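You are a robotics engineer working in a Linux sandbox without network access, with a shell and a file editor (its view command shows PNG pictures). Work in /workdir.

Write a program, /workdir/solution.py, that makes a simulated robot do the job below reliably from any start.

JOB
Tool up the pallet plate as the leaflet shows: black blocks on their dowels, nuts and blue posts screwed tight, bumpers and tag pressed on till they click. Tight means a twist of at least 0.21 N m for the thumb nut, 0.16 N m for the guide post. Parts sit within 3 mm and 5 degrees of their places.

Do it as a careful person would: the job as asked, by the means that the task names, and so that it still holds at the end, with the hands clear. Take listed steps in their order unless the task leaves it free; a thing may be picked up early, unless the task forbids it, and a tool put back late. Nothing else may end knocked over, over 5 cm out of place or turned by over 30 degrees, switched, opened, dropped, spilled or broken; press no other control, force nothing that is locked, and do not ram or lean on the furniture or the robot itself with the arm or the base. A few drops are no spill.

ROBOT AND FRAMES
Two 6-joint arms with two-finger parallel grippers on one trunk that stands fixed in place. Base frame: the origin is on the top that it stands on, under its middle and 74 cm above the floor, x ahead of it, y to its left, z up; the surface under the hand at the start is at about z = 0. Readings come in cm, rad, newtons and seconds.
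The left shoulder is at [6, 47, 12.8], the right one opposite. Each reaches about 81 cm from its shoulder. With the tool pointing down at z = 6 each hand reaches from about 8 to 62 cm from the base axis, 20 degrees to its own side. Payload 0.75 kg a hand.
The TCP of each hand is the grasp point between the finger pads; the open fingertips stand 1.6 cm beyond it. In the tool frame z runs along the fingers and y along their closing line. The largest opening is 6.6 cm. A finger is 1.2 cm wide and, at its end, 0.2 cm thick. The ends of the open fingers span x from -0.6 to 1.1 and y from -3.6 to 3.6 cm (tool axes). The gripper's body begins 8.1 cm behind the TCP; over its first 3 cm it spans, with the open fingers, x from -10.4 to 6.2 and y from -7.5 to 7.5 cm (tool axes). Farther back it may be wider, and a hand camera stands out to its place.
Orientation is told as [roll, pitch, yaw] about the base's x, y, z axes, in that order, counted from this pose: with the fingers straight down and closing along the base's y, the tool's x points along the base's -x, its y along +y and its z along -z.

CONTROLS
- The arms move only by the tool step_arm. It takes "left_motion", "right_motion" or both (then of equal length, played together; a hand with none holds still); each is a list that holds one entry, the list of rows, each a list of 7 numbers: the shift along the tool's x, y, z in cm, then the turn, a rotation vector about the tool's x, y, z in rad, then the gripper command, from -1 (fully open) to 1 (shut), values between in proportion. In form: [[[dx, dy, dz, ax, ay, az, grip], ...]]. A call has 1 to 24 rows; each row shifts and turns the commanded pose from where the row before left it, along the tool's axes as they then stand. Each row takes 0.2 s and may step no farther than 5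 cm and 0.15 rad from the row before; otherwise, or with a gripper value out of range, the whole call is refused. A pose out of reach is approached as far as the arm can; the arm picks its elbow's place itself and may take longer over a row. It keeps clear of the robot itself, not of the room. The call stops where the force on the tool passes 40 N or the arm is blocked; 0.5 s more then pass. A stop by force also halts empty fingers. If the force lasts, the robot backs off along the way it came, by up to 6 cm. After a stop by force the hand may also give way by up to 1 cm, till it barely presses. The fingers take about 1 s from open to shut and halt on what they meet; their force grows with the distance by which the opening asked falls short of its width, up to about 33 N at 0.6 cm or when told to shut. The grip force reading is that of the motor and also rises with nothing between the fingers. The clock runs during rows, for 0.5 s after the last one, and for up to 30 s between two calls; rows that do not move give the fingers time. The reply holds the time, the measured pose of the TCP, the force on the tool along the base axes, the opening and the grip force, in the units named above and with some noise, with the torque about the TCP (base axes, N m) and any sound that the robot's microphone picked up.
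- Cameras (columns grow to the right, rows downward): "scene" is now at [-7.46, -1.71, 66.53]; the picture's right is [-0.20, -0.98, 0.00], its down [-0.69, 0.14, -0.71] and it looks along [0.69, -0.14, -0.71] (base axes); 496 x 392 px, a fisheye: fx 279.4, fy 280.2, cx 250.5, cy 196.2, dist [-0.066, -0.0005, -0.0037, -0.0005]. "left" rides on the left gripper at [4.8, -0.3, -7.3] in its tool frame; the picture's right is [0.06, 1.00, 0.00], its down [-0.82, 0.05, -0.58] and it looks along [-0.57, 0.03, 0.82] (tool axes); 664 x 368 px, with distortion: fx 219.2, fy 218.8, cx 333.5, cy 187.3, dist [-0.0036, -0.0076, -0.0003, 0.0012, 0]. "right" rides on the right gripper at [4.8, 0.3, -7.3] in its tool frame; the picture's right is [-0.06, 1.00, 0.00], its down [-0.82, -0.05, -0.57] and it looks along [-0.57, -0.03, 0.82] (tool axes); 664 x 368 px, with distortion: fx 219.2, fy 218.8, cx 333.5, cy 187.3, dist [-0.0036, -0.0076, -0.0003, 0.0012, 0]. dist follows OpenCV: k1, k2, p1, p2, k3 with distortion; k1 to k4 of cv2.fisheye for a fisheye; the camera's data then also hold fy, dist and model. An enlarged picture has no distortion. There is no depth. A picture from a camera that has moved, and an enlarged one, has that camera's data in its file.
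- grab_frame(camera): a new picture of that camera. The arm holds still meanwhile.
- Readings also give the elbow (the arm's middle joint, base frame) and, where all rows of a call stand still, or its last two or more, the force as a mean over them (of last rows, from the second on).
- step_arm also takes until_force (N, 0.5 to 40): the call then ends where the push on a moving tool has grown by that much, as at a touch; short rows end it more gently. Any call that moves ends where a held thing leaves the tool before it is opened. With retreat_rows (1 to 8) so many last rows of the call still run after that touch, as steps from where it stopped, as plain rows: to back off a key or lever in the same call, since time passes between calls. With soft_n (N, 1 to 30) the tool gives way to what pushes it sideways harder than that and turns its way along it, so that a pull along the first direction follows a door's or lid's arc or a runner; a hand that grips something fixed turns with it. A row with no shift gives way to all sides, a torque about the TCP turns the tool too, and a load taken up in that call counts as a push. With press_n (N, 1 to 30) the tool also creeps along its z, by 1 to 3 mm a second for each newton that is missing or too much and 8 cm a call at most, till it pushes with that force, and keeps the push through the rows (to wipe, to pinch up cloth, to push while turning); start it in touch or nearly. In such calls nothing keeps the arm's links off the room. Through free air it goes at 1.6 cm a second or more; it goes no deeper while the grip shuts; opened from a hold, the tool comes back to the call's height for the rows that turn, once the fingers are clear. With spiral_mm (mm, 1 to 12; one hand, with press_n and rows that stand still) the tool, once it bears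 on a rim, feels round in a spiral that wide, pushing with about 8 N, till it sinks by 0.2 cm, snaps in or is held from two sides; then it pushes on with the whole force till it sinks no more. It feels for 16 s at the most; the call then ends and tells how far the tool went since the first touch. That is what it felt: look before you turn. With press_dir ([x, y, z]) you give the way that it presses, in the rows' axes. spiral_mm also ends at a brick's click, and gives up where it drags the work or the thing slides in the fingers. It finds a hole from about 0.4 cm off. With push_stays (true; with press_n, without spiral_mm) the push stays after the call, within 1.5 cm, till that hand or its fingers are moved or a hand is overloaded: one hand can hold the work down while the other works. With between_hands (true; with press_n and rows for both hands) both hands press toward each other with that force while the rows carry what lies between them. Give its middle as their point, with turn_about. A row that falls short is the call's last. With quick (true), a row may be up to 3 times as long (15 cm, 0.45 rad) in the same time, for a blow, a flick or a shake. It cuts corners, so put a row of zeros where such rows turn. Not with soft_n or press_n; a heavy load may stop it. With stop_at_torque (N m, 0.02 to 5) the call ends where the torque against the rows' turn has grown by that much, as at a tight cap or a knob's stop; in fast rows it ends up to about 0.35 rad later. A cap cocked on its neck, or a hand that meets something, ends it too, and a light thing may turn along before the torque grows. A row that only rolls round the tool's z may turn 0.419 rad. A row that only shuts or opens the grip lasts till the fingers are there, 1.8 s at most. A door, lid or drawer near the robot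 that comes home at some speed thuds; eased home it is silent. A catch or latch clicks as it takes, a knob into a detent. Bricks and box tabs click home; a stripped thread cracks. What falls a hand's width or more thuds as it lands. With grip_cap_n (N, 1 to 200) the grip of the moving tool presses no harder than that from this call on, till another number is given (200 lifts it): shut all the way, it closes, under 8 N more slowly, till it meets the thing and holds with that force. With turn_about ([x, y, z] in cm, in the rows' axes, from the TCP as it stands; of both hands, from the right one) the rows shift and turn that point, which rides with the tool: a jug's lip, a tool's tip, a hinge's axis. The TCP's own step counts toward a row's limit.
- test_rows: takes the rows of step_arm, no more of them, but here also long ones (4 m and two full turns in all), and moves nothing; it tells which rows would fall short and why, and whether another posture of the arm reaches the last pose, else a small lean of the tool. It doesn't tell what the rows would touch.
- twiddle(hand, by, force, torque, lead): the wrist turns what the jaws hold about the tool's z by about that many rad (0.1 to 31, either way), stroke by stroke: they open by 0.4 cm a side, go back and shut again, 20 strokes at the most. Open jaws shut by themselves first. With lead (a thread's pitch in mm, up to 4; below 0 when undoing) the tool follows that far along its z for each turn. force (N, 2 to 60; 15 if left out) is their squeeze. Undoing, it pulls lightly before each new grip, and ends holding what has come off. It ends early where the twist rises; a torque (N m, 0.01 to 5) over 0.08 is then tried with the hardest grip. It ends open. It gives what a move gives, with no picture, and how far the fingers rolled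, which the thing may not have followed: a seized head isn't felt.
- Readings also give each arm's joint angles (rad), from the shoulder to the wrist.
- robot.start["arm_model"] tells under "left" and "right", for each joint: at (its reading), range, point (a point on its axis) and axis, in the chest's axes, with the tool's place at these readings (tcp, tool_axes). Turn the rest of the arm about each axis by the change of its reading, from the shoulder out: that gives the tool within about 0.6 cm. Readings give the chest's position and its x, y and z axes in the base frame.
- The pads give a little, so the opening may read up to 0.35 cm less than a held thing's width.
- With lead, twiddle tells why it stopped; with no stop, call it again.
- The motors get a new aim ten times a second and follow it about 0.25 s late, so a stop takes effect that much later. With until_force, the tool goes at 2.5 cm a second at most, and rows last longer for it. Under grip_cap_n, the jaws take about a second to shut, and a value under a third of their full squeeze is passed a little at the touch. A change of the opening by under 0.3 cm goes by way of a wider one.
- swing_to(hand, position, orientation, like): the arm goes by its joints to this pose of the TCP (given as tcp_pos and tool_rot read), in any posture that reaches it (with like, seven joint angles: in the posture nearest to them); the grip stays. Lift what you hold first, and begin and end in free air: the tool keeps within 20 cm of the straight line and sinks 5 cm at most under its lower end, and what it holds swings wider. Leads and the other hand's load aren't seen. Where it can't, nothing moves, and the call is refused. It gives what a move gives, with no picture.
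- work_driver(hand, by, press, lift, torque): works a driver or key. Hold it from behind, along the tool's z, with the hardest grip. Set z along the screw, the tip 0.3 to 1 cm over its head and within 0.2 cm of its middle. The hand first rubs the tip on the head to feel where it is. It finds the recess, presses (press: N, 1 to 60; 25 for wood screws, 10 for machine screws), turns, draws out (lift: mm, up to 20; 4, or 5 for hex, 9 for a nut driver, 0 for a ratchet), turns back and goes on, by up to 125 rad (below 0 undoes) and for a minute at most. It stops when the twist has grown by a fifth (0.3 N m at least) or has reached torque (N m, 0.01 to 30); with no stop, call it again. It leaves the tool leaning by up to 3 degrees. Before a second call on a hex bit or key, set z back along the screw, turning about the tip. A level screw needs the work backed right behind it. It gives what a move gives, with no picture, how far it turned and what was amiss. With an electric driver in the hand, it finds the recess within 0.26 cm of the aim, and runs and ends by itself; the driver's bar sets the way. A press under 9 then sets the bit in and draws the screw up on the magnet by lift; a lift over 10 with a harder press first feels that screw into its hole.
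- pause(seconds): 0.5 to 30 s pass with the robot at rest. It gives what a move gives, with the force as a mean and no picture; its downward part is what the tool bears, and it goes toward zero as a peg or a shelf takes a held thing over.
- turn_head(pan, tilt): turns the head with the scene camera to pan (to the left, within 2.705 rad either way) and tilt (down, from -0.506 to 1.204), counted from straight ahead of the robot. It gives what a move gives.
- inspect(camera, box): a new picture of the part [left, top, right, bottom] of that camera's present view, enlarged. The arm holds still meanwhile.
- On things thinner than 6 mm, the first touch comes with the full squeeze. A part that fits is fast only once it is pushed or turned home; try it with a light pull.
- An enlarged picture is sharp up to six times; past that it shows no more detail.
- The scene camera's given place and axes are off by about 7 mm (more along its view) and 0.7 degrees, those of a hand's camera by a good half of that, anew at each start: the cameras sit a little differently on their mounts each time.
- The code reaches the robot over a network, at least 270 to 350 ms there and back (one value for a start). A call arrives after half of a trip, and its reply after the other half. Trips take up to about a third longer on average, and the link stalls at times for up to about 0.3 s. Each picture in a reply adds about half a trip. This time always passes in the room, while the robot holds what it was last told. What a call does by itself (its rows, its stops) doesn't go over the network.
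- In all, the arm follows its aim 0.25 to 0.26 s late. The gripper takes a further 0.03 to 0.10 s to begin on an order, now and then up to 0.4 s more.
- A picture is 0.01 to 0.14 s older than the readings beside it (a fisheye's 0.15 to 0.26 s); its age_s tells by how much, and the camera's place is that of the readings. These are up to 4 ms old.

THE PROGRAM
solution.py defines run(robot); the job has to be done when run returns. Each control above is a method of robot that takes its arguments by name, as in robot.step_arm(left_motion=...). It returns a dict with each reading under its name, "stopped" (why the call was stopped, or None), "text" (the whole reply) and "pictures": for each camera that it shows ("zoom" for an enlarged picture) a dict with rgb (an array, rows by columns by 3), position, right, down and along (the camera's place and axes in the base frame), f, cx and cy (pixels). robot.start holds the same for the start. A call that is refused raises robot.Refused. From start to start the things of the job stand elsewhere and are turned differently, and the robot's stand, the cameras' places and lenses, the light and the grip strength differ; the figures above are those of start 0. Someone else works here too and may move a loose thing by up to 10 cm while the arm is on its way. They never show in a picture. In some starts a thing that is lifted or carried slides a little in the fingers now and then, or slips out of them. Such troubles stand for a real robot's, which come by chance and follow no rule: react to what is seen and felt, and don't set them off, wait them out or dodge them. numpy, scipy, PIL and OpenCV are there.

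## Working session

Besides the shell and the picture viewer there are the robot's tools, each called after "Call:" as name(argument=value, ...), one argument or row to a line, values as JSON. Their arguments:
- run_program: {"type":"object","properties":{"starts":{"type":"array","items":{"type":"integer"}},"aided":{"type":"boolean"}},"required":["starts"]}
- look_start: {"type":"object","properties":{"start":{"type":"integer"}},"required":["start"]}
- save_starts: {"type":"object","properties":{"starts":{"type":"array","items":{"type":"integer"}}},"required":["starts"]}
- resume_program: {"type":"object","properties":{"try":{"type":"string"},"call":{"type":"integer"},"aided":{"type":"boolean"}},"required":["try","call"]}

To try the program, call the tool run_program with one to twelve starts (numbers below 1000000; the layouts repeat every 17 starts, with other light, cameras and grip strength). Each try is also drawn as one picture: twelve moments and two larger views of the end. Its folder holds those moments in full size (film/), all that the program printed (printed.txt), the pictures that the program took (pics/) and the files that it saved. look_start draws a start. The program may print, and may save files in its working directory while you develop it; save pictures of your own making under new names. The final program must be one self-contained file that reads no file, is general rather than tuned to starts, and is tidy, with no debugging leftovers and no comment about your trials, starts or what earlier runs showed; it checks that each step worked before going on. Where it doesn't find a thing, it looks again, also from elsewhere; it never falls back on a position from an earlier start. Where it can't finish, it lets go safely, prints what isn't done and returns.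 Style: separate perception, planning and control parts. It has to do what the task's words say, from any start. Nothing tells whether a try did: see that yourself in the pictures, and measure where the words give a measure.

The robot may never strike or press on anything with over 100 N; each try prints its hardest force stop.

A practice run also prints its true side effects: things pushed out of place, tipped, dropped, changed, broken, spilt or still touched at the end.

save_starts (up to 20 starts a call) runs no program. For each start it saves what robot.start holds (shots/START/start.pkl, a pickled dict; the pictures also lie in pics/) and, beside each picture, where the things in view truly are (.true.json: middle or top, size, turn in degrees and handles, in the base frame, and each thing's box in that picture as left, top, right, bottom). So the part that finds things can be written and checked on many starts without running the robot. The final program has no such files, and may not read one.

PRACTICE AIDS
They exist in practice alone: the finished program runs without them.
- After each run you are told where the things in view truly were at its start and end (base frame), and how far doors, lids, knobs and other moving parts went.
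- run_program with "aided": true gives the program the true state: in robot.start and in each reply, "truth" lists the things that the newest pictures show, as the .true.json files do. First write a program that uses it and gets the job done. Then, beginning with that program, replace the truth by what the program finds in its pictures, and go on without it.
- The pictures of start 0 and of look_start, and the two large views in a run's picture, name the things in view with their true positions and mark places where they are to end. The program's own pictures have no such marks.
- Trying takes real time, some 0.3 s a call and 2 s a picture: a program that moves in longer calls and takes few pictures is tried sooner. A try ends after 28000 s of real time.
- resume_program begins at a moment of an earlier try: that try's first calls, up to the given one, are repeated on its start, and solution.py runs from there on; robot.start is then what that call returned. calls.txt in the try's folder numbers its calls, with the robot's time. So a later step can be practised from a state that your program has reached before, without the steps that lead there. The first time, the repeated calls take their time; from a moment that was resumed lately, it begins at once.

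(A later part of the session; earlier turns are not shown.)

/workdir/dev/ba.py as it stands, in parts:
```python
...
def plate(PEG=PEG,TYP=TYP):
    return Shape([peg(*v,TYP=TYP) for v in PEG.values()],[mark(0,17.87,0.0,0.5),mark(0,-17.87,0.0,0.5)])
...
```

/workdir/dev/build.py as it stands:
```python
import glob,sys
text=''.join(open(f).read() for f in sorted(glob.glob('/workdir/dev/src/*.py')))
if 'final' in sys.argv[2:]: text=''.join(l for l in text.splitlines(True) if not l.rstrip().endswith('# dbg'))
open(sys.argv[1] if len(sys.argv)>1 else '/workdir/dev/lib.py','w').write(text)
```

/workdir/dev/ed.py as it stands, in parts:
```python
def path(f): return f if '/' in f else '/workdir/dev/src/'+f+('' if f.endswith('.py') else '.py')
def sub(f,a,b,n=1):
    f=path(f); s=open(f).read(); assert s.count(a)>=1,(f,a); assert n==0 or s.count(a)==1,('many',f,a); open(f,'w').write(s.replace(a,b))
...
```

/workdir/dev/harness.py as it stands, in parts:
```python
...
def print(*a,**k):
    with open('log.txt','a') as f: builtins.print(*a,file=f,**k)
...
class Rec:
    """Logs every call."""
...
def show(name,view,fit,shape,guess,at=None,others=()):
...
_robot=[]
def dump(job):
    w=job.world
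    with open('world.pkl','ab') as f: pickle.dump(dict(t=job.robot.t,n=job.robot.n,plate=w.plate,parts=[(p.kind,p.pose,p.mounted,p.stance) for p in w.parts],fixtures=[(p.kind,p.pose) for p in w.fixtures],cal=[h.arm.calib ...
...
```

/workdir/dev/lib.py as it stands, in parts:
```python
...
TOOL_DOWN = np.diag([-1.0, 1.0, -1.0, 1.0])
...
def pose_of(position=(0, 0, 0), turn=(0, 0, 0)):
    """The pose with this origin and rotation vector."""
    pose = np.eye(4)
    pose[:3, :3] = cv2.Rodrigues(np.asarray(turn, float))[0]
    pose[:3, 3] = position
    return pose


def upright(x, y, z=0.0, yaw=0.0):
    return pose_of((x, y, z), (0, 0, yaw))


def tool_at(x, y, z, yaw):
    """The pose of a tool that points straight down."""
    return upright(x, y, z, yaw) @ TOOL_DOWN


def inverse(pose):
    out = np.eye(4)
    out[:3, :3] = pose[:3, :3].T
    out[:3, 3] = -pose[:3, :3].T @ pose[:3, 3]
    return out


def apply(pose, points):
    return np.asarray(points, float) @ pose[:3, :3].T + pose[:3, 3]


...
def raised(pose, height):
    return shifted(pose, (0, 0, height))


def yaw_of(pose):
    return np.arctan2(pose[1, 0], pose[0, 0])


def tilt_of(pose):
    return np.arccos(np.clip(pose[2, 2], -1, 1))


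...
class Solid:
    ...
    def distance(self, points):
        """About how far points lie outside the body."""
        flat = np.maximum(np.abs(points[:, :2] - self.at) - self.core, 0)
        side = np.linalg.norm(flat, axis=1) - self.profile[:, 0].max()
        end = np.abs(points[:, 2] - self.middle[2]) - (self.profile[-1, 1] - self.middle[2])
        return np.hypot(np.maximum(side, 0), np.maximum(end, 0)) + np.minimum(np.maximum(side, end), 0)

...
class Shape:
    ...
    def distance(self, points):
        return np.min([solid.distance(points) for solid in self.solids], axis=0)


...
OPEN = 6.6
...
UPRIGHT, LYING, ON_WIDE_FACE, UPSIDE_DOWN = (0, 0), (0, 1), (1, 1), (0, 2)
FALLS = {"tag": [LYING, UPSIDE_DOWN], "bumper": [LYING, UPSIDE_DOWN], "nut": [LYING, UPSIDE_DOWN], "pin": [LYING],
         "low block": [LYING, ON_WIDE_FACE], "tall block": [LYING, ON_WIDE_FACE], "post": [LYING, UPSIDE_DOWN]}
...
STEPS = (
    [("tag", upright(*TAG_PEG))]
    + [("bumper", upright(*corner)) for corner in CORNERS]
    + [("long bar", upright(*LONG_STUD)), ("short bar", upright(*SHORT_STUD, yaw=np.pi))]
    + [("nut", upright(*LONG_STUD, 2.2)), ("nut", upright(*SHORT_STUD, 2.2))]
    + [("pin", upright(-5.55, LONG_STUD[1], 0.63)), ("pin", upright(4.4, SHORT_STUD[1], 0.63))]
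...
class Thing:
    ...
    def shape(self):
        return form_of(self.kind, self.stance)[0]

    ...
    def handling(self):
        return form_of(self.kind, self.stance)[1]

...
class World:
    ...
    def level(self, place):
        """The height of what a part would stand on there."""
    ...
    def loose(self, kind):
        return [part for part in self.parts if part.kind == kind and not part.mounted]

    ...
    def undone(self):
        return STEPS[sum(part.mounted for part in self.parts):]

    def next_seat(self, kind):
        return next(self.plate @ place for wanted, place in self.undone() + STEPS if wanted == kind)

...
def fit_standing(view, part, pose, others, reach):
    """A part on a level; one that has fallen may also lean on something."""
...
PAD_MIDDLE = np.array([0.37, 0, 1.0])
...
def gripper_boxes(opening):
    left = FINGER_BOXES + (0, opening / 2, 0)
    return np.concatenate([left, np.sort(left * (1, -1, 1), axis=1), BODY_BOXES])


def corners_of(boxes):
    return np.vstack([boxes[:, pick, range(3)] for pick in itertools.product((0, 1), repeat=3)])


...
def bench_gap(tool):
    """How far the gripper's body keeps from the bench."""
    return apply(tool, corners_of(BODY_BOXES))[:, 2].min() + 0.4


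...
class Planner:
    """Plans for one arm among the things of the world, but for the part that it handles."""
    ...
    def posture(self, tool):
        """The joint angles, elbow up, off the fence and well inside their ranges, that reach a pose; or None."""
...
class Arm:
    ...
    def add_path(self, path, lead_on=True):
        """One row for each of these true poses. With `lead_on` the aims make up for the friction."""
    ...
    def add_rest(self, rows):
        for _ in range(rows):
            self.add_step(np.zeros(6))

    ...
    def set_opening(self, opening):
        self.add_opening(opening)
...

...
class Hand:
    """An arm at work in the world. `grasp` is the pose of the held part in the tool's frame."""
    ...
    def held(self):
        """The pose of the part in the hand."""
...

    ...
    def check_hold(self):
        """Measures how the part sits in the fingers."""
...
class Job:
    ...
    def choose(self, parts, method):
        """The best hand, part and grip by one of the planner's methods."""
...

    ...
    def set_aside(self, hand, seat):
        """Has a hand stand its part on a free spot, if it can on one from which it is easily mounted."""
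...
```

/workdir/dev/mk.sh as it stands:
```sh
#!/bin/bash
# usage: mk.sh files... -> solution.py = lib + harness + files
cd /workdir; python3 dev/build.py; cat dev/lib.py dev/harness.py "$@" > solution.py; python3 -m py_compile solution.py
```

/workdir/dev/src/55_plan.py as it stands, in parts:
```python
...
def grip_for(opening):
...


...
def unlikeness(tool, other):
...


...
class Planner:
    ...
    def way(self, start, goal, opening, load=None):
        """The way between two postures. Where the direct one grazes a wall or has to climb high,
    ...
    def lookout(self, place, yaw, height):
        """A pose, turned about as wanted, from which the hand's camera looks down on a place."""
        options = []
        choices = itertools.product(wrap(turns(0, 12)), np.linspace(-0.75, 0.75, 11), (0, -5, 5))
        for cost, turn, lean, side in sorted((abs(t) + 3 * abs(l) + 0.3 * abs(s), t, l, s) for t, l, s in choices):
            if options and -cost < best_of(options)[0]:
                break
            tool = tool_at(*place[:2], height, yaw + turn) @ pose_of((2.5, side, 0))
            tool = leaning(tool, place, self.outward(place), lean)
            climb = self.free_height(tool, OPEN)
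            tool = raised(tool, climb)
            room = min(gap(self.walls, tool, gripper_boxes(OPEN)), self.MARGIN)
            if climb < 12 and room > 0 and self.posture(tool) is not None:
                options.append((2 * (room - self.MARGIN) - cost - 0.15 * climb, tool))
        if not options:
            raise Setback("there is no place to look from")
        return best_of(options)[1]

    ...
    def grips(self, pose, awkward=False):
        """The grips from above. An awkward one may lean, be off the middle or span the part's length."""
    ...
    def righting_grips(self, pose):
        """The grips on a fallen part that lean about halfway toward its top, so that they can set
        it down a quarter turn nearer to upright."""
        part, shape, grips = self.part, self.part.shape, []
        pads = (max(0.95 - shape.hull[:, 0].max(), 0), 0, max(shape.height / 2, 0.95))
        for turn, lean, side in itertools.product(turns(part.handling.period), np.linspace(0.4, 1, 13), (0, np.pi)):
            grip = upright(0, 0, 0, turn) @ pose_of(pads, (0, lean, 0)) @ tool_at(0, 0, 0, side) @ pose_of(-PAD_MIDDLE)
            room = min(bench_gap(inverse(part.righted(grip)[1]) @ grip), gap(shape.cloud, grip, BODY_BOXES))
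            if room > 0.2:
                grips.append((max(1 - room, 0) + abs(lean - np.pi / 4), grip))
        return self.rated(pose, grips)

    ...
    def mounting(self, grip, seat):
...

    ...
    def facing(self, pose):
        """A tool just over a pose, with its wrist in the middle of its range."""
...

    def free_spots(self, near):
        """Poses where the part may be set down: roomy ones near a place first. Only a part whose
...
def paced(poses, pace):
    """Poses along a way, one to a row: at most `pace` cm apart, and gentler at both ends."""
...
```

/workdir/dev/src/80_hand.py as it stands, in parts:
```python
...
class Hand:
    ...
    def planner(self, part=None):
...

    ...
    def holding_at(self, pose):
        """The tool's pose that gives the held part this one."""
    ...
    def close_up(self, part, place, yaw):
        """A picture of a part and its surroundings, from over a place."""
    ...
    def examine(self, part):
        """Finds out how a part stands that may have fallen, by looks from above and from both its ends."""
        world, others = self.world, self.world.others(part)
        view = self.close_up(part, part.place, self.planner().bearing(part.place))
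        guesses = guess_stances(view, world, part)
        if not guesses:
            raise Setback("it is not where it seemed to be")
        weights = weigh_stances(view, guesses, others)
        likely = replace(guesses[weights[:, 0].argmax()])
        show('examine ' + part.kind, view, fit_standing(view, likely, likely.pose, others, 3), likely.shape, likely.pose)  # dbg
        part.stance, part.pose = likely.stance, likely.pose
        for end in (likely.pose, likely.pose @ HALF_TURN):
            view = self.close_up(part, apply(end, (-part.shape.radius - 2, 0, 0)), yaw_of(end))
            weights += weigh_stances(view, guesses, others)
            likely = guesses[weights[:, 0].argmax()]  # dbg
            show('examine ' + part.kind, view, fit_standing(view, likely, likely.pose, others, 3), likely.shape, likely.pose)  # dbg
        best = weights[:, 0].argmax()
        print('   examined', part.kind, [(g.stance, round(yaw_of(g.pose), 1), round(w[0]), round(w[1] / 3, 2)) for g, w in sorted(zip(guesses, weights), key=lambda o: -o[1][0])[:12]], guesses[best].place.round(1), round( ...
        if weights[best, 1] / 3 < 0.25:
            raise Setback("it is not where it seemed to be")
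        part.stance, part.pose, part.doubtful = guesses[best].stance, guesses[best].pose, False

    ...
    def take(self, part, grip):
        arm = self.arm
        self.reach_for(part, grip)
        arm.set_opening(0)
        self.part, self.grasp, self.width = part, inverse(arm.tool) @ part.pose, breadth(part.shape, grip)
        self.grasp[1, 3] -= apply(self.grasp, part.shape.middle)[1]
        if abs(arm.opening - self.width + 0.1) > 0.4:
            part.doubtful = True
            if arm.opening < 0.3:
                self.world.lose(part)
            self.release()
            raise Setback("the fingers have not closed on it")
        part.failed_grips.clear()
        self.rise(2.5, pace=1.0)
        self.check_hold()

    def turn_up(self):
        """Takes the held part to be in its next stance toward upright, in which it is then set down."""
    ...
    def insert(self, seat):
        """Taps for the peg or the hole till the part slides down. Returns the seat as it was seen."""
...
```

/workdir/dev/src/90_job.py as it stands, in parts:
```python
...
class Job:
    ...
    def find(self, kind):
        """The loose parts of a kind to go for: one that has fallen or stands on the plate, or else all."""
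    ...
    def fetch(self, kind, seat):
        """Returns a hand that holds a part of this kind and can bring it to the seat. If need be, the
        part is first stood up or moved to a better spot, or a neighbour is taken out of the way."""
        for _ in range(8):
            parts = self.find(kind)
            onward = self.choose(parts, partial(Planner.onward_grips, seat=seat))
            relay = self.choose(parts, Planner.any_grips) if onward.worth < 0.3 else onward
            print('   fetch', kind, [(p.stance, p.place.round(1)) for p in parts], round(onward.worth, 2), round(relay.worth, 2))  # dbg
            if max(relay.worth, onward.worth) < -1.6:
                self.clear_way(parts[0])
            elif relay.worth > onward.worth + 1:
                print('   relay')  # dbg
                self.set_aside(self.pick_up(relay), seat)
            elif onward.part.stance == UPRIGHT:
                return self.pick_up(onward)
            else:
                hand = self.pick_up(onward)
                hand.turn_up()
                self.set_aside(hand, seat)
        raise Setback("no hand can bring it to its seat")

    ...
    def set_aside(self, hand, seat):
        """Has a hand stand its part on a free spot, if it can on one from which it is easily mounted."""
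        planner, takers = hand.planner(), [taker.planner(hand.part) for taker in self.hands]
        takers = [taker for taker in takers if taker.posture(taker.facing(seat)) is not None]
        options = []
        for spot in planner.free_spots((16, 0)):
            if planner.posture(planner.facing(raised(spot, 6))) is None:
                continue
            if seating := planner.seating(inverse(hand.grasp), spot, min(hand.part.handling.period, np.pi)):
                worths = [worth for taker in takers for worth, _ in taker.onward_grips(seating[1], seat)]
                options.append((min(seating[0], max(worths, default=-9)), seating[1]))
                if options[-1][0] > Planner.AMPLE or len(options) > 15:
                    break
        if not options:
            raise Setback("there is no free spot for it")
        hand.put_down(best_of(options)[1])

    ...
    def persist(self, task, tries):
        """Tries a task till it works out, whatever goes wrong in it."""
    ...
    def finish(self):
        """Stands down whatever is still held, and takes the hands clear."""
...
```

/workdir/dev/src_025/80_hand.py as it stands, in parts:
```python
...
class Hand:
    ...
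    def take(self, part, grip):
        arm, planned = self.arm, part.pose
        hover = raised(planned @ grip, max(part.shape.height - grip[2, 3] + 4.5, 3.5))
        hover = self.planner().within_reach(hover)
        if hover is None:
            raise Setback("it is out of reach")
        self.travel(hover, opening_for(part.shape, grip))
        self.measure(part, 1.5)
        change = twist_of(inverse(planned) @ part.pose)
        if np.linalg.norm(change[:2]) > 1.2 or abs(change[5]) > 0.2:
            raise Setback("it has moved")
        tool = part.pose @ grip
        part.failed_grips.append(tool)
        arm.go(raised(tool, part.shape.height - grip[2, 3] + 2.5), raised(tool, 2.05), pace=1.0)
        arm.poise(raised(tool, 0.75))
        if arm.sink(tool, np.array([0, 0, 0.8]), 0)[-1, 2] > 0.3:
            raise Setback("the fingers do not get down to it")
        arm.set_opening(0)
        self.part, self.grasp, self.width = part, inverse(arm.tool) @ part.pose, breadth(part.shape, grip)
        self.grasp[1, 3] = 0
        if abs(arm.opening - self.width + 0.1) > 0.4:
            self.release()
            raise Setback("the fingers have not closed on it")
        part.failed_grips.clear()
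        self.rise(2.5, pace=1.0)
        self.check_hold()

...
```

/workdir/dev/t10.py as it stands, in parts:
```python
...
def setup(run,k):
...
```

```bash
cd /workdir; cat > /tmp/e2.py <<'EOF'
import sys; sys.path.insert(0,'dev')
from ed import *
H='80_hand.py'
sub(H,"self.grasp[1, 3] -= apply(self.grasp, part.shape.middle)[1]","self.grasp[1, 3] = 0")
sub(H,"        part.stance, part.pose = likely.stance, likely.pose\n","")
sub(H,"view = self.close_up(part, apply(end, (-part.shape.radius - 2, 0, 0)), yaw_of(end))","view = self.close_up(likely, apply(end, (-likely.shape.radius - 2, 0, 0)), yaw_of(end))")
sub(H,'''            likely = guesses[weights[:, 0].argmax()]  # dbg
            show('examine ' + part.kind, view, fit_standing(view, likely, likely.pose, others, 3), likely.shape, likely.pose)  # dbg
''','''            g = guesses[weights[:, 0].argmax()]; show('examine ' + part.kind, view, fit_standing(view, g, g.pose, others, 3), g.shape, g.pose)  # dbg
''')
EOF
python3 /tmp/e2.py; dev/mk.sh; cat dev/t6.py; cat > dev/t11.py <<'EOF'
import sys,time; sys.path.insert(0,'dev')
from t10 import *
import builtins,lib
lib.print=lambda *a,**k:None
g=np.random.default_rng(0)
import glob
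runs=[r.split('/')[1] for r in sorted(glob.glob('runs/023_*'))]
class FakeHand(Hand):
    def put_down(s,pose): s.part.pose=pose; s.spot=pose
for kind in FALLS:
  for stance in FALLS[kind]:
    out=[]
    for rep in range(4):
        run=runs[g.integers(len(runs))]; k=[i for i,(kk,_) in enumerate(STEPS) if kk==kind][0]
        try: w,d,hands=setup(run,k)
        except Exception as e: continue
        hands=[FakeHand(h.arm,w) for h in hands]
        job=Job.__new__(Job); job.world=w; job.hands=hands
        part=w.loose(kind)[0]; part.stance=stance; seat=w.next_seat(kind)
        for _ in range(100):
            xy=np.array([g.uniform(8,42),g.uniform(-35,35)]); pose=upright(*xy,w.level(xy),g.uniform(-3,3))
            P=hands[0].planner(part); pts=P.everything[P.everything[:,2]>pose[2,3]+0.2]
            if part.shape.distance(apply(inverse(pose),pts)).min()>0.3: break
        part.pose=pose; t0=time.time(); log=[]
        for it in range(6):
            on=job.choose([part],partial(Planner.onward_grips,seat=seat)); re=job.choose([part],Planner.any_grips) if on.worth<0.3 else on
            if max(on.worth,re.worth)<-1.6: log.append('STUCK %.1f %.1f'%(on.worth,re.worth)); break
            pl=re if re.worth>on.worth+1 else on
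            if pl is on and part.stance==UPRIGHT: log.append('mount %.1f'%on.worth); break
            h=pl.hand; h.part=part; h.grasp=inverse(pl.grip); h.arm.joints=h.arm.goal=h.planner().posture(part.pose@pl.grip)
            lean0=tilt_of(part.pose@pl.grip@TOOL_DOWN)
            if pl is on: h.turn_up()
            try: job.set_aside(h,seat)
            except Setback as e: log.append('NOSPOT'); break
            log.append('%s(%.1f,%.2f>%.2f @%d,%d)'%('right' if pl is on else 'relay',pl.worth,lean0,tilt_of(h.holding_at(h.spot)@TOOL_DOWN),*h.spot[:2,3])); h.part=None
        print(kind,stance,xy.round(),' '.join(log),'%.0fs'%(time.time()-t0),flush=True)
EOF
python3 dev/t11.py
```

```text
import sys; sys.path.insert(0,'dev')
from replay import *
import lib
def world(run,k=0):
    f=open(f'/workdir/runs/{run}/world.pkl','rb')
    for _ in range(k+1): d=pickle.load(f)
    w=lib.World(); w.plate=d['plate']; w.fixtures=[lib.Thing(a,b) for a,b in d['fixtures']]; w.parts=[lib.Thing(a,b,mounted=c,stance=(s[0] if s else (0,0))) for a,b,c,*s in d['parts']]
    return w,d
if __name__=='__main__':
    V=views('021_start7'); w,_=world('021_start7'); w.parts=[]
    v=unpack(V[4])
    o=lib.overlay_standing
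    def oo(view,world,ev,kind,pixel):
        r=o(view,world,ev,kind,pixel); print(kind,pixel,round(r[0],2),r[1][:2,3]); return r
    lib.overlay_standing=oo
    print([(p.kind,p.place) for p in lib.find_parts(v,w)])
tag (0, 1) [ 17. -32.] relay(1.2,0.00>0.00 @21,8) right(1.5,0.65>0.92 @11,12) mount 1.0 23s
tag (0, 1) [33.  3.] relay(1.3,0.15>0.15 @13,0) right(1.1,0.60>0.97 @13,0) mount 2.0 14s
tag (0, 1) [ 33. -23.] STUCK -inf -inf 1s
tag (0, 1) [  9. -26.] right(1.2,0.55>1.02 @9,-10) mount 2.0 72s
tag (0, 2) [25. 27.] right(1.7,0.55>1.02 @13,0) right(2.0,0.85>0.72 @13,0) mount 2.0 14s
tag (0, 2) [20.  5.] right(1.4,0.85>0.72 @13,0) right(2.0,0.85>0.72 @13,0) mount 2.0 18s
tag (0, 2) [16.  9.] right(1.9,0.65>0.92 @13,0) right(1.3,0.80>0.77 @15,0) mount 2.1 33s
tag (0, 2) [13. -3.] right(2.0,0.80>0.77 @13,0) right(2.0,0.85>0.72 @13,-2) mount 2.1 17s
bumper (0, 1) [10. -7.] relay(1.8,0.15>0.15 @13,0) right(1.1,0.85>0.72 @13,0) mount 2.0 11s
bumper (0, 1) [11.  6.] relay(1.2,0.00>0.00 @7,10) right(1.3,0.65>0.92 @7,10) mount 1.8 12s
bumper (0, 1) [12.  9.] right(1.4,0.70>0.87 @11,12) mount 1.1 4s
bumper (0, 1) [23. 32.] right(1.7,0.85>0.72 @13,0) mount 2.0 4s
bumper (0, 2) [29. 35.] right(0.9,0.60>0.97 @11,12) right(1.0,0.55>1.02 @21,6) mount 1.7 21s
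bumper (0, 2) [24. 18.] right(1.5,0.90>0.67 @13,-2) right(1.6,0.85>0.72 @11,6) mount 1.9 20s
bumper (0, 2) [35. -6.] right(0.8,0.85>0.72 @13,-2) right(1.6,0.85>0.72 @11,6) mount 1.9 16s
bumper (0, 2) [32. 30.] right(1.5,0.60>0.97 @13,6) right(1.1,0.60>0.97 @13,0) mount 2.0 17s
nut (0, 1) [13. 33.] relay(2.0,0.00>0.00 @13,-2) right(0.9,0.60>0.97 @11,-8) mount 1.4 18s
nut (0, 1) [36. -1.] right(0.2,0.80>0.77 @13,0) mount 2.0 9s
nut (0, 1) [23. 30.] relay(2.1,0.00>0.00 @7,12) right(1.8,0.85>0.72 @9,12) mount 1.3 16s
nut (0, 1) [ 32. -34.] relay(1.1,0.00>0.00 @11,8) right(1.0,0.60>0.97 @11,8) mount 2.0 13s
nut (0, 2) [ 10. -11.] right(1.6,0.85>0.72 @13,2) right(1.1,0.85>0.72 @13,-4) mount 1.9 24s
nut (0, 2) [ 12. -15.] right(2.0,0.85>0.72 @13,0) right(1.9,0.85>0.72 @13,0) mount 2.0 22s
nut (0, 2) [36.  4.] right(1.2,0.85>0.72 @15,-8) relay(1.2,0.15>0.15 @15,-8) relay(1.2,0.15>0.15 @15,-8) relay(1.2,0.15>0.15 @15,-8) relay(1.2,0.15>0.15 @15,-8) relay(1.2,0.15>0.15 @15,-8) 100s
nut (0, 2) [22. 29.] right(1.7,0.85>0.72 @13,4) right(1.6,0.65>0.92 @13,0) mount 2.0 26s
pin (0, 1) [22. 23.] right(1.9,0.80>0.77 @13,0) mount 2.0 6s
pin (0, 1) [ 20. -29.] right(1.7,0.65>0.92 @11,-12) mount 1.1 23s
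pin (0, 1) [32. 31.] right(0.8,0.75>0.82 @13,0) mount 2.0 5s
pin (0, 1) [23. -1.] right(0.7,0.55>1.02 @13,0) mount 2.0 4s
Still running in the background as job /tmp/bash_jobs.1000/1ad0db36e266 (pid 9111).
```

```bash
sleep 240; tail -n +29 /tmp/bash_jobs.1000/1ad0db36e266/stdout | tail -32; cat /tmp/bash_jobs.1000/1ad0db36e266/stderr
```

```text
nut (0, 1) [13. 33.] relay(2.0,0.00>0.00 @13,-2) right(0.9,0.60>0.97 @11,-8) mount 1.4 18s
nut (0, 1) [36. -1.] right(0.2,0.80>0.77 @13,0) mount 2.0 9s
nut (0, 1) [23. 30.] relay(2.1,0.00>0.00 @7,12) right(1.8,0.85>0.72 @9,12) mount 1.3 16s
nut (0, 1) [ 32. -34.] relay(1.1,0.00>0.00 @11,8) right(1.0,0.60>0.97 @11,8) mount 2.0 13s
nut (0, 2) [ 10. -11.] right(1.6,0.85>0.72 @13,2) right(1.1,0.85>0.72 @13,-4) mount 1.9 24s
nut (0, 2) [ 12. -15.] right(2.0,0.85>0.72 @13,0) right(1.9,0.85>0.72 @13,0) mount 2.0 22s
nut (0, 2) [36.  4.] right(1.2,0.85>0.72 @15,-8) relay(1.2,0.15>0.15 @15,-8) relay(1.2,0.15>0.15 @15,-8) relay(1.2,0.15>0.15 @15,-8) relay(1.2,0.15>0.15 @15,-8) relay(1.2,0.15>0.15 @15,-8) 100s
nut (0, 2) [22. 29.] right(1.7,0.85>0.72 @13,4) right(1.6,0.65>0.92 @13,0) mount 2.0 26s
pin (0, 1) [22. 23.] right(1.9,0.80>0.77 @13,0) mount 2.0 6s
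pin (0, 1) [ 20. -29.] right(1.7,0.65>0.92 @11,-12) mount 1.1 23s
pin (0, 1) [32. 31.] right(0.8,0.75>0.82 @13,0) mount 2.0 5s
pin (0, 1) [23. -1.] right(0.7,0.55>1.02 @13,0) mount 2.0 4s
low block (0, 1) [38.  1.] relay(-0.3,0.60>0.60 @13,-2) right(2.0,0.95>0.62 @13,0) mount 1.4 22s
low block (0, 1) [ 42. -13.] relay(0.6,0.60>0.60 @9,-12) right(2.0,0.75>0.82 @9,-12) mount 1.7 27s
low block (0, 1) [ 16. -25.] relay(1.2,0.00>0.00 @13,0) right(1.8,0.55>1.02 @13,0) mount 1.4 18s
low block (0, 1) [ 32. -23.] right(1.7,0.80>0.77 @11,-22) mount 1.7 30s
low block (1, 1) [34. 33.] right(0.4,0.80>0.77 @9,14) mount 1.0 11s
low block (1, 1) [ 19. -22.] right(1.7,0.55>1.02 @15,-8) mount 1.0 5s
low block (1, 1) [10. -0.] relay(1.7,0.15>0.15 @13,0) right(1.3,0.80>0.77 @13,0) mount 1.6 10s
low block (1, 1) [38. -2.] right(-0.7,0.80>0.77 @5,14) mount 1.8 29s
tall block (0, 1) [10. 26.] right(2.1,0.80>0.77 @13,-2) mount 2.1 10s
tall block (0, 1) [ 25. -24.] right(0.4,0.80>0.77 @5,-18) mount 2.0 6s
tall block (0, 1) [32. -3.] right(0.6,0.40>1.17 @1,-18) mount 2.0 6s
tall block (0, 1) [10. 23.] right(1.8,0.80>0.77 @13,0) mount 2.1 13s
tall block (1, 1) [12. -7.] STUCK -inf -inf 0s
tall block (1, 1) [11. -2.] STUCK -inf -inf 0s
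tall block (1, 1) [ 28. -32.] STUCK -inf -inf 0s
tall block (1, 1) [ 19. -23.] STUCK -inf -inf 0s
post (0, 1) [ 25. -33.] right(1.8,0.60>0.97 @1,-16) mount 2.1 6s
post (0, 1) [ 29. -30.] right(1.9,0.65>0.92 @11,10) mount 2.1 6s
post (0, 1) [21. 34.] right(1.6,0.40>1.17 @13,-2) mount 2.1 35s
post (0, 1) [13.  6.] right(1.8,0.65>0.92 @5,20) mount 2.1 5s
```

```bash
cd /workdir; kill -- -$(cat /tmp/bash_jobs.1000/1ad0db36e266/pid) 2>/dev/null; cat > /tmp/t.py <<'EOF'
import sys; sys.path.insert(0,'dev')
from lib import *
for side in (0,np.pi):
    print(side,[(round(l,2),round(bench_gap(pose_of((0,0,0.95),(0,l,0))@tool_at(0,0,0,side)@pose_of(-PAD_MIDDLE)),2), round(apply(pose_of((0,0,0.95),(0,l,0))@tool_at(0,0,0,side)@pose_of(-PAD_MIDDLE),corners_of(gripper_boxes(3)[:10]))[:,2].min(),2)) for l in np.arange(0.5,1.1,0.05)])
EOF
python3 /tmp/t.py | sed 's/np.float64//g'
```

```text
0 [((0.5), (4.17), (0.05)), ((0.55), (3.48), (0.04)), ((0.6), (2.78), (0.02)), ((0.65), (2.08), (0.01)), ((0.7), (1.37), (-0.0)), ((0.75), (0.67), (-0.01)), ((0.8), (-0.04), (-0.02)), ((0.85), (-0.74), (-0.02)), ((0.9), (-1.43), (-0.03)), ((0.95), (-2.12), (-0.03)), ((1.0), (-2.8), (-0.02)), ((1.05), (-3.46), (-0.02)), ((1.1), (-4.12), (-0.01))]
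3.141592653589793 [((0.5), (4.85), (0.07)), ((0.55), (4.45), (0.06)), ((0.6), (4.04), (0.04)), ((0.65), (3.62), (0.03)), ((0.7), (3.19), (0.02)), ((0.75), (2.77), (0.01)), ((0.8), (2.33), (0.01)), ((0.85), (1.9), (0.01)), ((0.9), (1.46), (0.01)), ((0.95), (1.03), (0.01)), ((1.0), (0.59), (0.01)), ((1.05), (0.16), (0.02)), ((1.1), (-0.27), (0.03))]
```

```bash
cd /workdir; cat > /tmp/e3.py <<'EOF'
import sys; sys.path.insert(0,'dev')
from ed import *
P='55_plan.py'; J='90_job.py'
sub(P,"np.linspace(0.4, 1, 13)","np.linspace(0.5, 1, 11)")
sub(P,"if room > 0.2:\n                grips.append((max(1 - room, 0) + abs(lean - np.pi / 4), grip))","if room > 0.5:\n                grips.append((max(1.2 - room, 0) + abs(lean - np.pi / 4), grip))")
sub(J,"        for _ in range(8):\n            parts = self.find(kind)","        for moves in range(8):\n            parts = self.find(kind)")
sub(J,"elif relay.worth > onward.worth + 1:","elif relay.worth > onward.worth + 1 + 0.3 * moves:")
sub(J,'''        options = []
        for spot in planner.free_spots((16, 0)):
            if planner.posture(planner.facing(raised(spot, 6))) is None:
                continue
''','''        options, tried = [], []
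        for spot in planner.free_spots((16, 0)):
            if any(unlikeness(spot, other) < 1 for other in tried) or planner.posture(planner.facing(raised(spot, 6))) is None:
                continue
            tried.append(spot)
''')
sub(J,"len(options) > 15","len(options) > 20")
EOF
python3 /tmp/e3.py; dev/mk.sh
cat > dev/e14.py <<'EOF'
# drop experiment: the job's own loop, with a part let go on the way to its seat now and then
class Dropper:
    def __init__(s,job,g): s.job=job; s.g=g; s.due=False
_mount=Hand.mount
def mount(h,seat):
    D=_robot[2]
    if D.due:
        D.due=False; arm=h.arm; part=h.part; pl=h.planner(); g=D.g
        m=pl.mounting(inverse(h.grasp),seat)[1]
        goal=h.holding_at(raised(m,part.handling.entry+2.2))
        path=paced([arm.wanted,*pl.way(arm.goal,pl.posture(goal),arm.opening,(part.shape,h.grasp))],3.0)
        k=int(g.integers(1,len(path)-1)); arm.add_path(path[:k]); arm.grip=grip_for(min(h.width+1.5,OPEN)); arm.add_path(path[k:k+1]); arm.add_rest(3); arm.run()
        arm.set_opening(0); print('DROP',part.kind,'from',h.held[:3,3].round(1))
        h.check_hold()
    if D.skip(h.part.kind):
        part=h.part; pl=h.planner()
        print('FETCHED',part.kind,h.arm.reply['t'])
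        _robot[1].set_aside(h,seat); part.mounted=True; return
    return _mount(h,seat)
Hand.mount=mount
def run(robot):
    robot=Rec(robot); _robot.append(robot); c0=_time.process_time()
    g=np.random.default_rng(int(abs(robot.start['right_tcp_pos'][0]*1000+robot.start['left_tcp_pos'][1]*777)))
    job=Job(robot); _robot.append(job); w=job.world; D=Dropper(job,g); _robot.append(D); D.skip=lambda k:False
    job.persist(job.prepare,2); dump(job)
    kinds=list(g.permutation(['tag','bumper','bumper','nut','pin','low block','post','tall block','long bar'])[:4])
    print('will drop',kinds)
    for kind,place in STEPS:
        seat=w.plate@place; print('==',kind,seat[:3,3],'t',robot.t); dump(job)
        if kind in kinds: kinds.remove(kind); D.due=True
        if not job.persist(lambda: job.fetch(kind,seat).mount(seat),job.TRIES): break
    job.finish()
    print('UNDONE',[k for k,_ in w.undone()],'t',robot.t,'cpu',round(_time.process_time()-c0))
EOF
sed -i 's/for rep in range(4)/for rep in range(2)/' dev/t11.py; timeout 500 python3 dev/t11.py
```

```text
tag (0, 1) [ 17. -32.] relay(1.2,0.00>0.00 @21,8) right(1.5,0.65>0.92 @11,12) mount 1.0 18s
tag (0, 1) [33.  3.] relay(1.3,0.15>0.15 @13,0) right(0.9,0.60>0.97 @13,0) mount 2.0 10s
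tag (0, 2) [ 26. -14.] right(1.2,0.60>0.97 @25,-4) right(1.2,0.90>0.67 @13,-4) mount 1.9 23s
tag (0, 2) [  9. -26.] right(2.0,0.65>0.92 @7,-16) right(1.0,0.85>0.72 @9,-8) mount 1.3 19s
bumper (0, 1) [33.  2.] right(0.7,0.60>0.97 @13,0) mount 2.0 3s
bumper (0, 1) [20.  5.] right(0.5,0.85>0.72 @13,0) mount 2.0 3s
bumper (0, 2) [16.  9.] right(1.9,0.85>0.72 @13,4) right(1.4,0.85>0.72 @13,4) mount 2.0 12s
bumper (0, 2) [13. -3.] right(1.9,0.85>0.72 @13,0) right(1.9,0.85>0.72 @13,-4) mount 2.0 12s
nut (0, 1) [10. -7.] relay(1.8,0.15>0.15 @13,4) right(1.5,0.90>0.67 @13,4) mount 2.0 11s
nut (0, 1) [11.  6.] relay(1.3,0.00>0.00 @7,10) right(1.2,0.60>0.97 @9,18) mount 2.1 18s
nut (0, 2) [12.  9.] right(1.7,0.65>0.92 @3,14) right(1.1,0.70>0.87 @7,12) mount 1.7 16s
nut (0, 2) [23. 32.] right(2.0,0.65>0.92 @13,4) right(1.5,0.90>0.67 @13,4) mount 2.0 16s
pin (0, 1) [29. 35.] relay(2.0,0.00>0.00 @11,4) right(1.4,0.75>0.82 @7,-10) mount 1.6 14s
pin (0, 1) [24. 18.] right(-0.1,0.70>0.87 @13,0) mount 2.0 6s
low block (0, 1) [35. -6.] right(0.7,0.80>0.77 @13,0) mount 1.4 4s
low block (0, 1) [32. 30.] right(1.7,0.80>0.77 @13,0) mount 1.4 4s
low block (1, 1) [13. 33.] right(1.1,0.55>1.02 @7,12) mount 1.2 10s
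low block (1, 1) [ 9. 16.] right(1.9,0.65>0.92 @13,0) mount 1.7 4s
tall block (0, 1) [ 32. -34.] relay(1.6,0.30>0.30 @13,0) right(2.0,0.85>0.72 @13,0) mount 2.1 9s
tall block (0, 1) [25. 30.] right(2.1,0.80>0.77 @13,0) mount 2.1 14s
tall block (1, 1) [29. 32.] STUCK -inf -inf 0s
tall block (1, 1) [13. -7.] STUCK -inf -inf 0s
post (0, 1) [25. 33.] right(1.9,0.65>0.92 @3,20) mount 2.1 4s
post (0, 1) [21. 29.] right(1.9,0.75>0.82 @11,6) mount 1.7 5s
post (0, 2) [15.  2.] right(2.0,0.85>0.72 @13,0) right(1.9,0.75>0.82 @5,-20) mount 2.1 14s
post (0, 2) [11. 34.] right(1.4,0.85>0.72 @13,0) right(2.0,0.80>0.77 @3,-20) mount 2.1 13s
```

```bash
cd /workdir; sed -e "s/kinds=list(g.permutation.*/kinds=['tag','bumper','bumper']/" -e "s/for kind,place in STEPS:/for kind,place in STEPS[:3]:/" dev/e14.py > dev/e14a.py; dev/mk.sh dev/e14a.py; python3 -m pyflakes dev/lib.py 2>/dev/null | head
```

```text
(no output)
```

Call:
run_program(
  starts=[38,12,8,11],
  aided=true,
)

```text
start 38: the program ran to its end; ended at 1363 s after 703 calls; force stops 0; side effects: none; picture: runs/026_start38/film.png
truly, at the start (base frame, cm): long nest bar middle [22.1, 35.2, 1.1], turned 0.0 degrees; locating pin middle [47.2, 40.0, 2.2], turned 149.0 degrees; low stop block middle [9.7, -1.4, 1.8], turned -167.0 degrees; short nest bar middle [23.5, 51.2, 1.1], turned -122.0 degrees; locating pin middle [47.6, 35.7, 2.2], turned -56.0 degrees; low stop block middle [17.0, -21.6, 1.8], turned 55.0 degrees; tall rest block middle [26.2, -39.0, 4.8], turned 92.0 degrees; thumb nut middle [43.2, 25.5, 0.8], turned -156.0 degrees; thumb nut middle [33.1, 54.6, 0.8], turned 135.0 degrees; guide post middle [37.5, -20.4, 7.7], turned -90.0 degrees; guide post middle [37.5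, -27.6, 7.7], turned -90.0 degrees; corner bumper middle [44.2, -32.9, 1.0], turned 93.0 degrees; corner bumper middle [20.0, -31.9, 1.0], turned -138.0 degrees; corner bumper middle [24.6, -26.2, 1.0], turned 126.0 degrees; corner bumper middle [11.9, -36.5, 1.0], turned -12.0 degrees; data tag middle [42.1, 50.7, 0.6], turned 29.0 degrees
truly, at the end (base frame, cm): long nest bar middle [22.1, 35.2, 1.1], turned 0.0 degrees; locating pin middle [47.2, 40.0, 2.2], turned 149.0 degrees; low stop block middle [9.7, -1.4, 1.8], turned -167.0 degrees; short nest bar middle [23.5, 51.2, 1.1], turned -122.0 degrees; locating pin middle [47.6, 35.7, 2.2], turned -56.0 degrees; low stop block middle [17.0, -21.6, 1.8], turned 55.0 degrees; tall rest block middle [26.2, -39.0, 4.8], turned 92.0 degrees; thumb nut middle [43.2, 25.5, 0.8], turned -156.0 degrees; thumb nut middle [33.1, 54.6, 0.8], turned 135.0 degrees; guide post middle [37.5, -20.4, 7.7], turned -90.0 degrees; guide post middle [37.5, -27.6, 7.7], turned -90.0 degrees; corner bumper middle [18.2, 16.7, 1.4], turned -149.0 degrees; corner bumper middle [21.1, 22.4, 2.2], turned -3.0 degrees; corner bumper middle [37.9, 22.4, 2.2], turned 74.0 degrees; corner bumper middle [11.9, -36.5, 1.0], turned -12.0 degrees; data tag middle [21.6, 5.3, 1.8], turned 169.0 degrees

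start 12: the program ran to its end; ended at 341 s after 182 calls; force stops 8, the hardest at 59 N; side effects: none; picture: runs/026_start12/film.png
truly, at the start (base frame, cm): long nest bar middle [54.4, 27.2, 1.1], turned -170.0 degrees; locating pin middle [43.2, 5.9, 2.2], turned 58.0 degrees; low stop block middle [22.3, -28.7, 1.8], turned -129.0 degrees; short nest bar middle [24.5, 34.5, 1.1], turned 8.0 degrees; locating pin middle [26.6, 20.2, 2.2], turned -38.0 degrees; low stop block middle [52.9, -41.6, 1.8], turned 163.0 degrees; tall rest block middle [6.7, -8.9, 4.8], turned 157.0 degrees; thumb nut middle [31.6, 19.1, 0.8], turned -162.0 degrees; thumb nut middle [36.9, 43.8, 0.8], turned -174.0 degrees; guide post middle [37.5, -30.4, 7.7], turned -90.0 degrees; guide post middle [37.5, -37.6, 7.7], turned -90.0 degrees; corner bumper middle [17.8, -43.4, 1.0], turned 87.0 degrees; corner bumper middle [20.2, -39.0, 1.0], turned 81.0 degrees; corner bumper middle [26.1, -43.1, 1.0], turned 177.0 degrees; corner bumper middle [43.4, -25.0, 1.0], turned -178.0 degrees; data tag middle [2.6, 10.8, 0.6], turned 66.0 degrees
truly, at the end (base frame, cm): long nest bar middle [54.4, 27.2, 1.1], turned -170.0 degrees; locating pin middle [43.2, 5.9, 2.2], turned 58.0 degrees; low stop block middle [22.3, -28.7, 1.8], turned -129.0 degrees; short nest bar middle [24.5, 34.5, 1.1], turned 8.0 degrees; locating pin middle [26.6, 20.2, 2.2], turned -38.0 degrees; low stop block middle [52.9, -41.6, 1.8], turned 163.0 degrees; tall rest block middle [6.7, -8.9, 4.8], turned 157.0 degrees; thumb nut middle [31.6, 19.1, 0.8], turned -162.0 degrees; thumb nut middle [36.9, 43.8, 0.8], turned -174.0 degrees; guide post middle [37.5, -30.4, 7.7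], turned -90.0 degrees; guide post middle [37.5, -37.6, 7.7], turned -90.0 degrees; corner bumper middle [17.8, -43.4, 1.0], turned 87.0 degrees; corner bumper middle [20.2, -39.0, 1.0], turned 81.0 degrees; corner bumper middle [26.1, -43.1, 1.0], turned 177.0 degrees; corner bumper middle [43.4, -25.0, 1.0], turned -178.0 degrees; data tag middle [12.5, 9.7, 0.6], turned 50.0 degrees

start 8: the program ran to its end; ended at 779 s after 412 calls; force stops 0; side effects: none; picture: runs/026_start8/film.png
truly, at the start (base frame, cm): long nest bar middle [4.8, 15.0, 1.1], turned -72.0 degrees; locating pin middle [47.1, 10.8, 2.2], turned -6.0 degrees; low stop block middle [37.2, -44.6, 1.8], turned 48.0 degrees; short nest bar middle [43.6, 33.0, 1.1], turned 10.0 degrees; locating pin middle [21.6, 25.8, 2.2], turned -12.0 degrees; low stop block middle [39.9, -33.7, 1.8], turned 44.0 degrees; tall rest block middle [39.1, -23.2, 4.8], turned 94.0 degrees; thumb nut middle [3.4, -9.8, 0.8], turned 29.0 degrees; thumb nut middle [10.9, 35.6, 0.8], turned 23.0 degrees; guide post middle [32.5, -30.4, 7.7], turned -90.0 degrees; guide post middle [32.5, -37.6, 7.7], turned -90.0 degrees; corner bumper middle [20.6, -27.5, 1.0], turned 83.0 degrees; corner bumper middle [39.1, -14.8, 1.0], turned -48.0 degrees; corner bumper middle [30.5, -51.1, 1.0], turned 43.0 degrees; corner bumper middle [5.8, -30.3, 1.0], turned 115.0 degrees; data tag middle [10.0, 25.1, 0.6], turned -132.0 degrees
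truly, at the end (base frame, cm): long nest bar middle [4.8, 15.0, 1.1], turned -72.0 degrees; locating pin middle [47.1, 10.8, 2.2], turned -6.0 degrees; low stop block middle [37.2, -44.6, 1.8], turned 48.0 degrees; short nest bar middle [43.6, 33.0, 1.1], turned 10.0 degrees; locating pin middle [21.6, 25.8, 2.2], turned -12.0 degrees; low stop block middle [39.9, -33.7, 1.8], turned 44.0 degrees; tall rest block middle [39.1, -23.2, 4.8], turned 94.0 degrees; thumb nut middle [3.4, -9.8, 0.8], turned 29.0 degrees; thumb nut middle [10.9, 35.6, 0.8], turned 23.0 degrees; guide post middle [32.5, -30.4, 7.7], turned -90.0 degrees; guide post middle [32.5, -37.6, 7.7], turned -90.0 degrees; corner bumper middle [20.6, -27.5, 1.0], turned 83.0 degrees; corner bumper middle [39.1, -14.8, 1.0], turned -48.0 degrees; corner bumper middle [32.9, 12.4, 2.2], turned 37.0 degrees; corner bumper middle [16.1, 12.4, 2.2], turned -112.0 degrees; data tag middle [16.6, -4.7, 1.8], turned 70.0 degrees

start 11: the program ran to its end; ended at 1093 s after 603 calls; force stops 0; side effects: none; picture: runs/026_start11/film.png
truly, at the start (base frame, cm): long nest bar middle [6.2, 30.3, 1.1], turned 49.0 degrees; locating pin middle [21.5, 51.0, 2.2], turned -143.0 degrees; low stop block middle [14.4, -1.4, 1.8], turned -158.0 degrees; short nest bar middle [32.1, 53.5, 1.1], turned 55.0 degrees; locating pin middle [42.7, 5.2, 2.2], turned -123.0 degrees; low stop block middle [27.9, -47.8, 1.8], turned -140.0 degrees; tall rest block middle [55.8, -29.6, 4.8], turned 47.0 degrees; thumb nut middle [47.5, 34.6, 0.8], turned 143.0 degrees; thumb nut middle [21.0, 45.2, 0.8], turned -20.0 degrees; guide post middle [37.5, -20.4, 7.7], turned -90.0 degrees;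 guide post middle [37.5, -27.6, 7.7], turned -90.0 degrees; corner bumper middle [19.2, -19.6, 1.0], turned -142.0 degrees; corner bumper middle [43.4, -29.8, 1.0], turned 59.0 degrees; corner bumper middle [13.9, -36.7, 1.0], turned 88.0 degrees; corner bumper middle [15.1, -11.7, 1.0], turned -37.0 degrees; data tag middle [29.0, 40.0, 0.6], turned -81.0 degrees
truly, at the end (base frame, cm): long nest bar middle [6.2, 30.3, 1.1], turned 49.0 degrees; locating pin middle [21.5, 51.0, 2.2], turned -143.0 degrees; low stop block middle [14.4, -1.4, 1.8], turned -158.0 degrees; short nest bar middle [32.1, 53.5, 1.1], turned 55.0 degrees; locating pin middle [42.7, 5.2, 2.2], turned -123.0 degrees; low stop block middle [27.9, -47.8, 1.8], turned -140.0 degrees; tall rest block middle [55.8, -29.6, 4.8], turned 47.0 degrees; thumb nut middle [47.5, 34.6, 0.8], turned 143.0 degrees; thumb nut middle [21.0, 45.2, 0.8], turned -20.0 degrees; guide post middle [37.5, -20.4, 7.7], turned -90.0 degrees; guide post middle [37.5, -27.6, 7.7], turned -90.0 degrees; corner bumper middle [21.1, 22.4, 2.2], turned -106.0 degrees; corner bumper middle [43.4, -29.8, 1.0], turned 59.0 degrees; corner bumper middle [13.9, -36.7, 1.0], turned 88.0 degrees; corner bumper middle [37.9, 22.4, 2.2], turned -156.0 degrees; data tag middle [21.6, 5.3, 1.8], turned -37.0 degrees
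```

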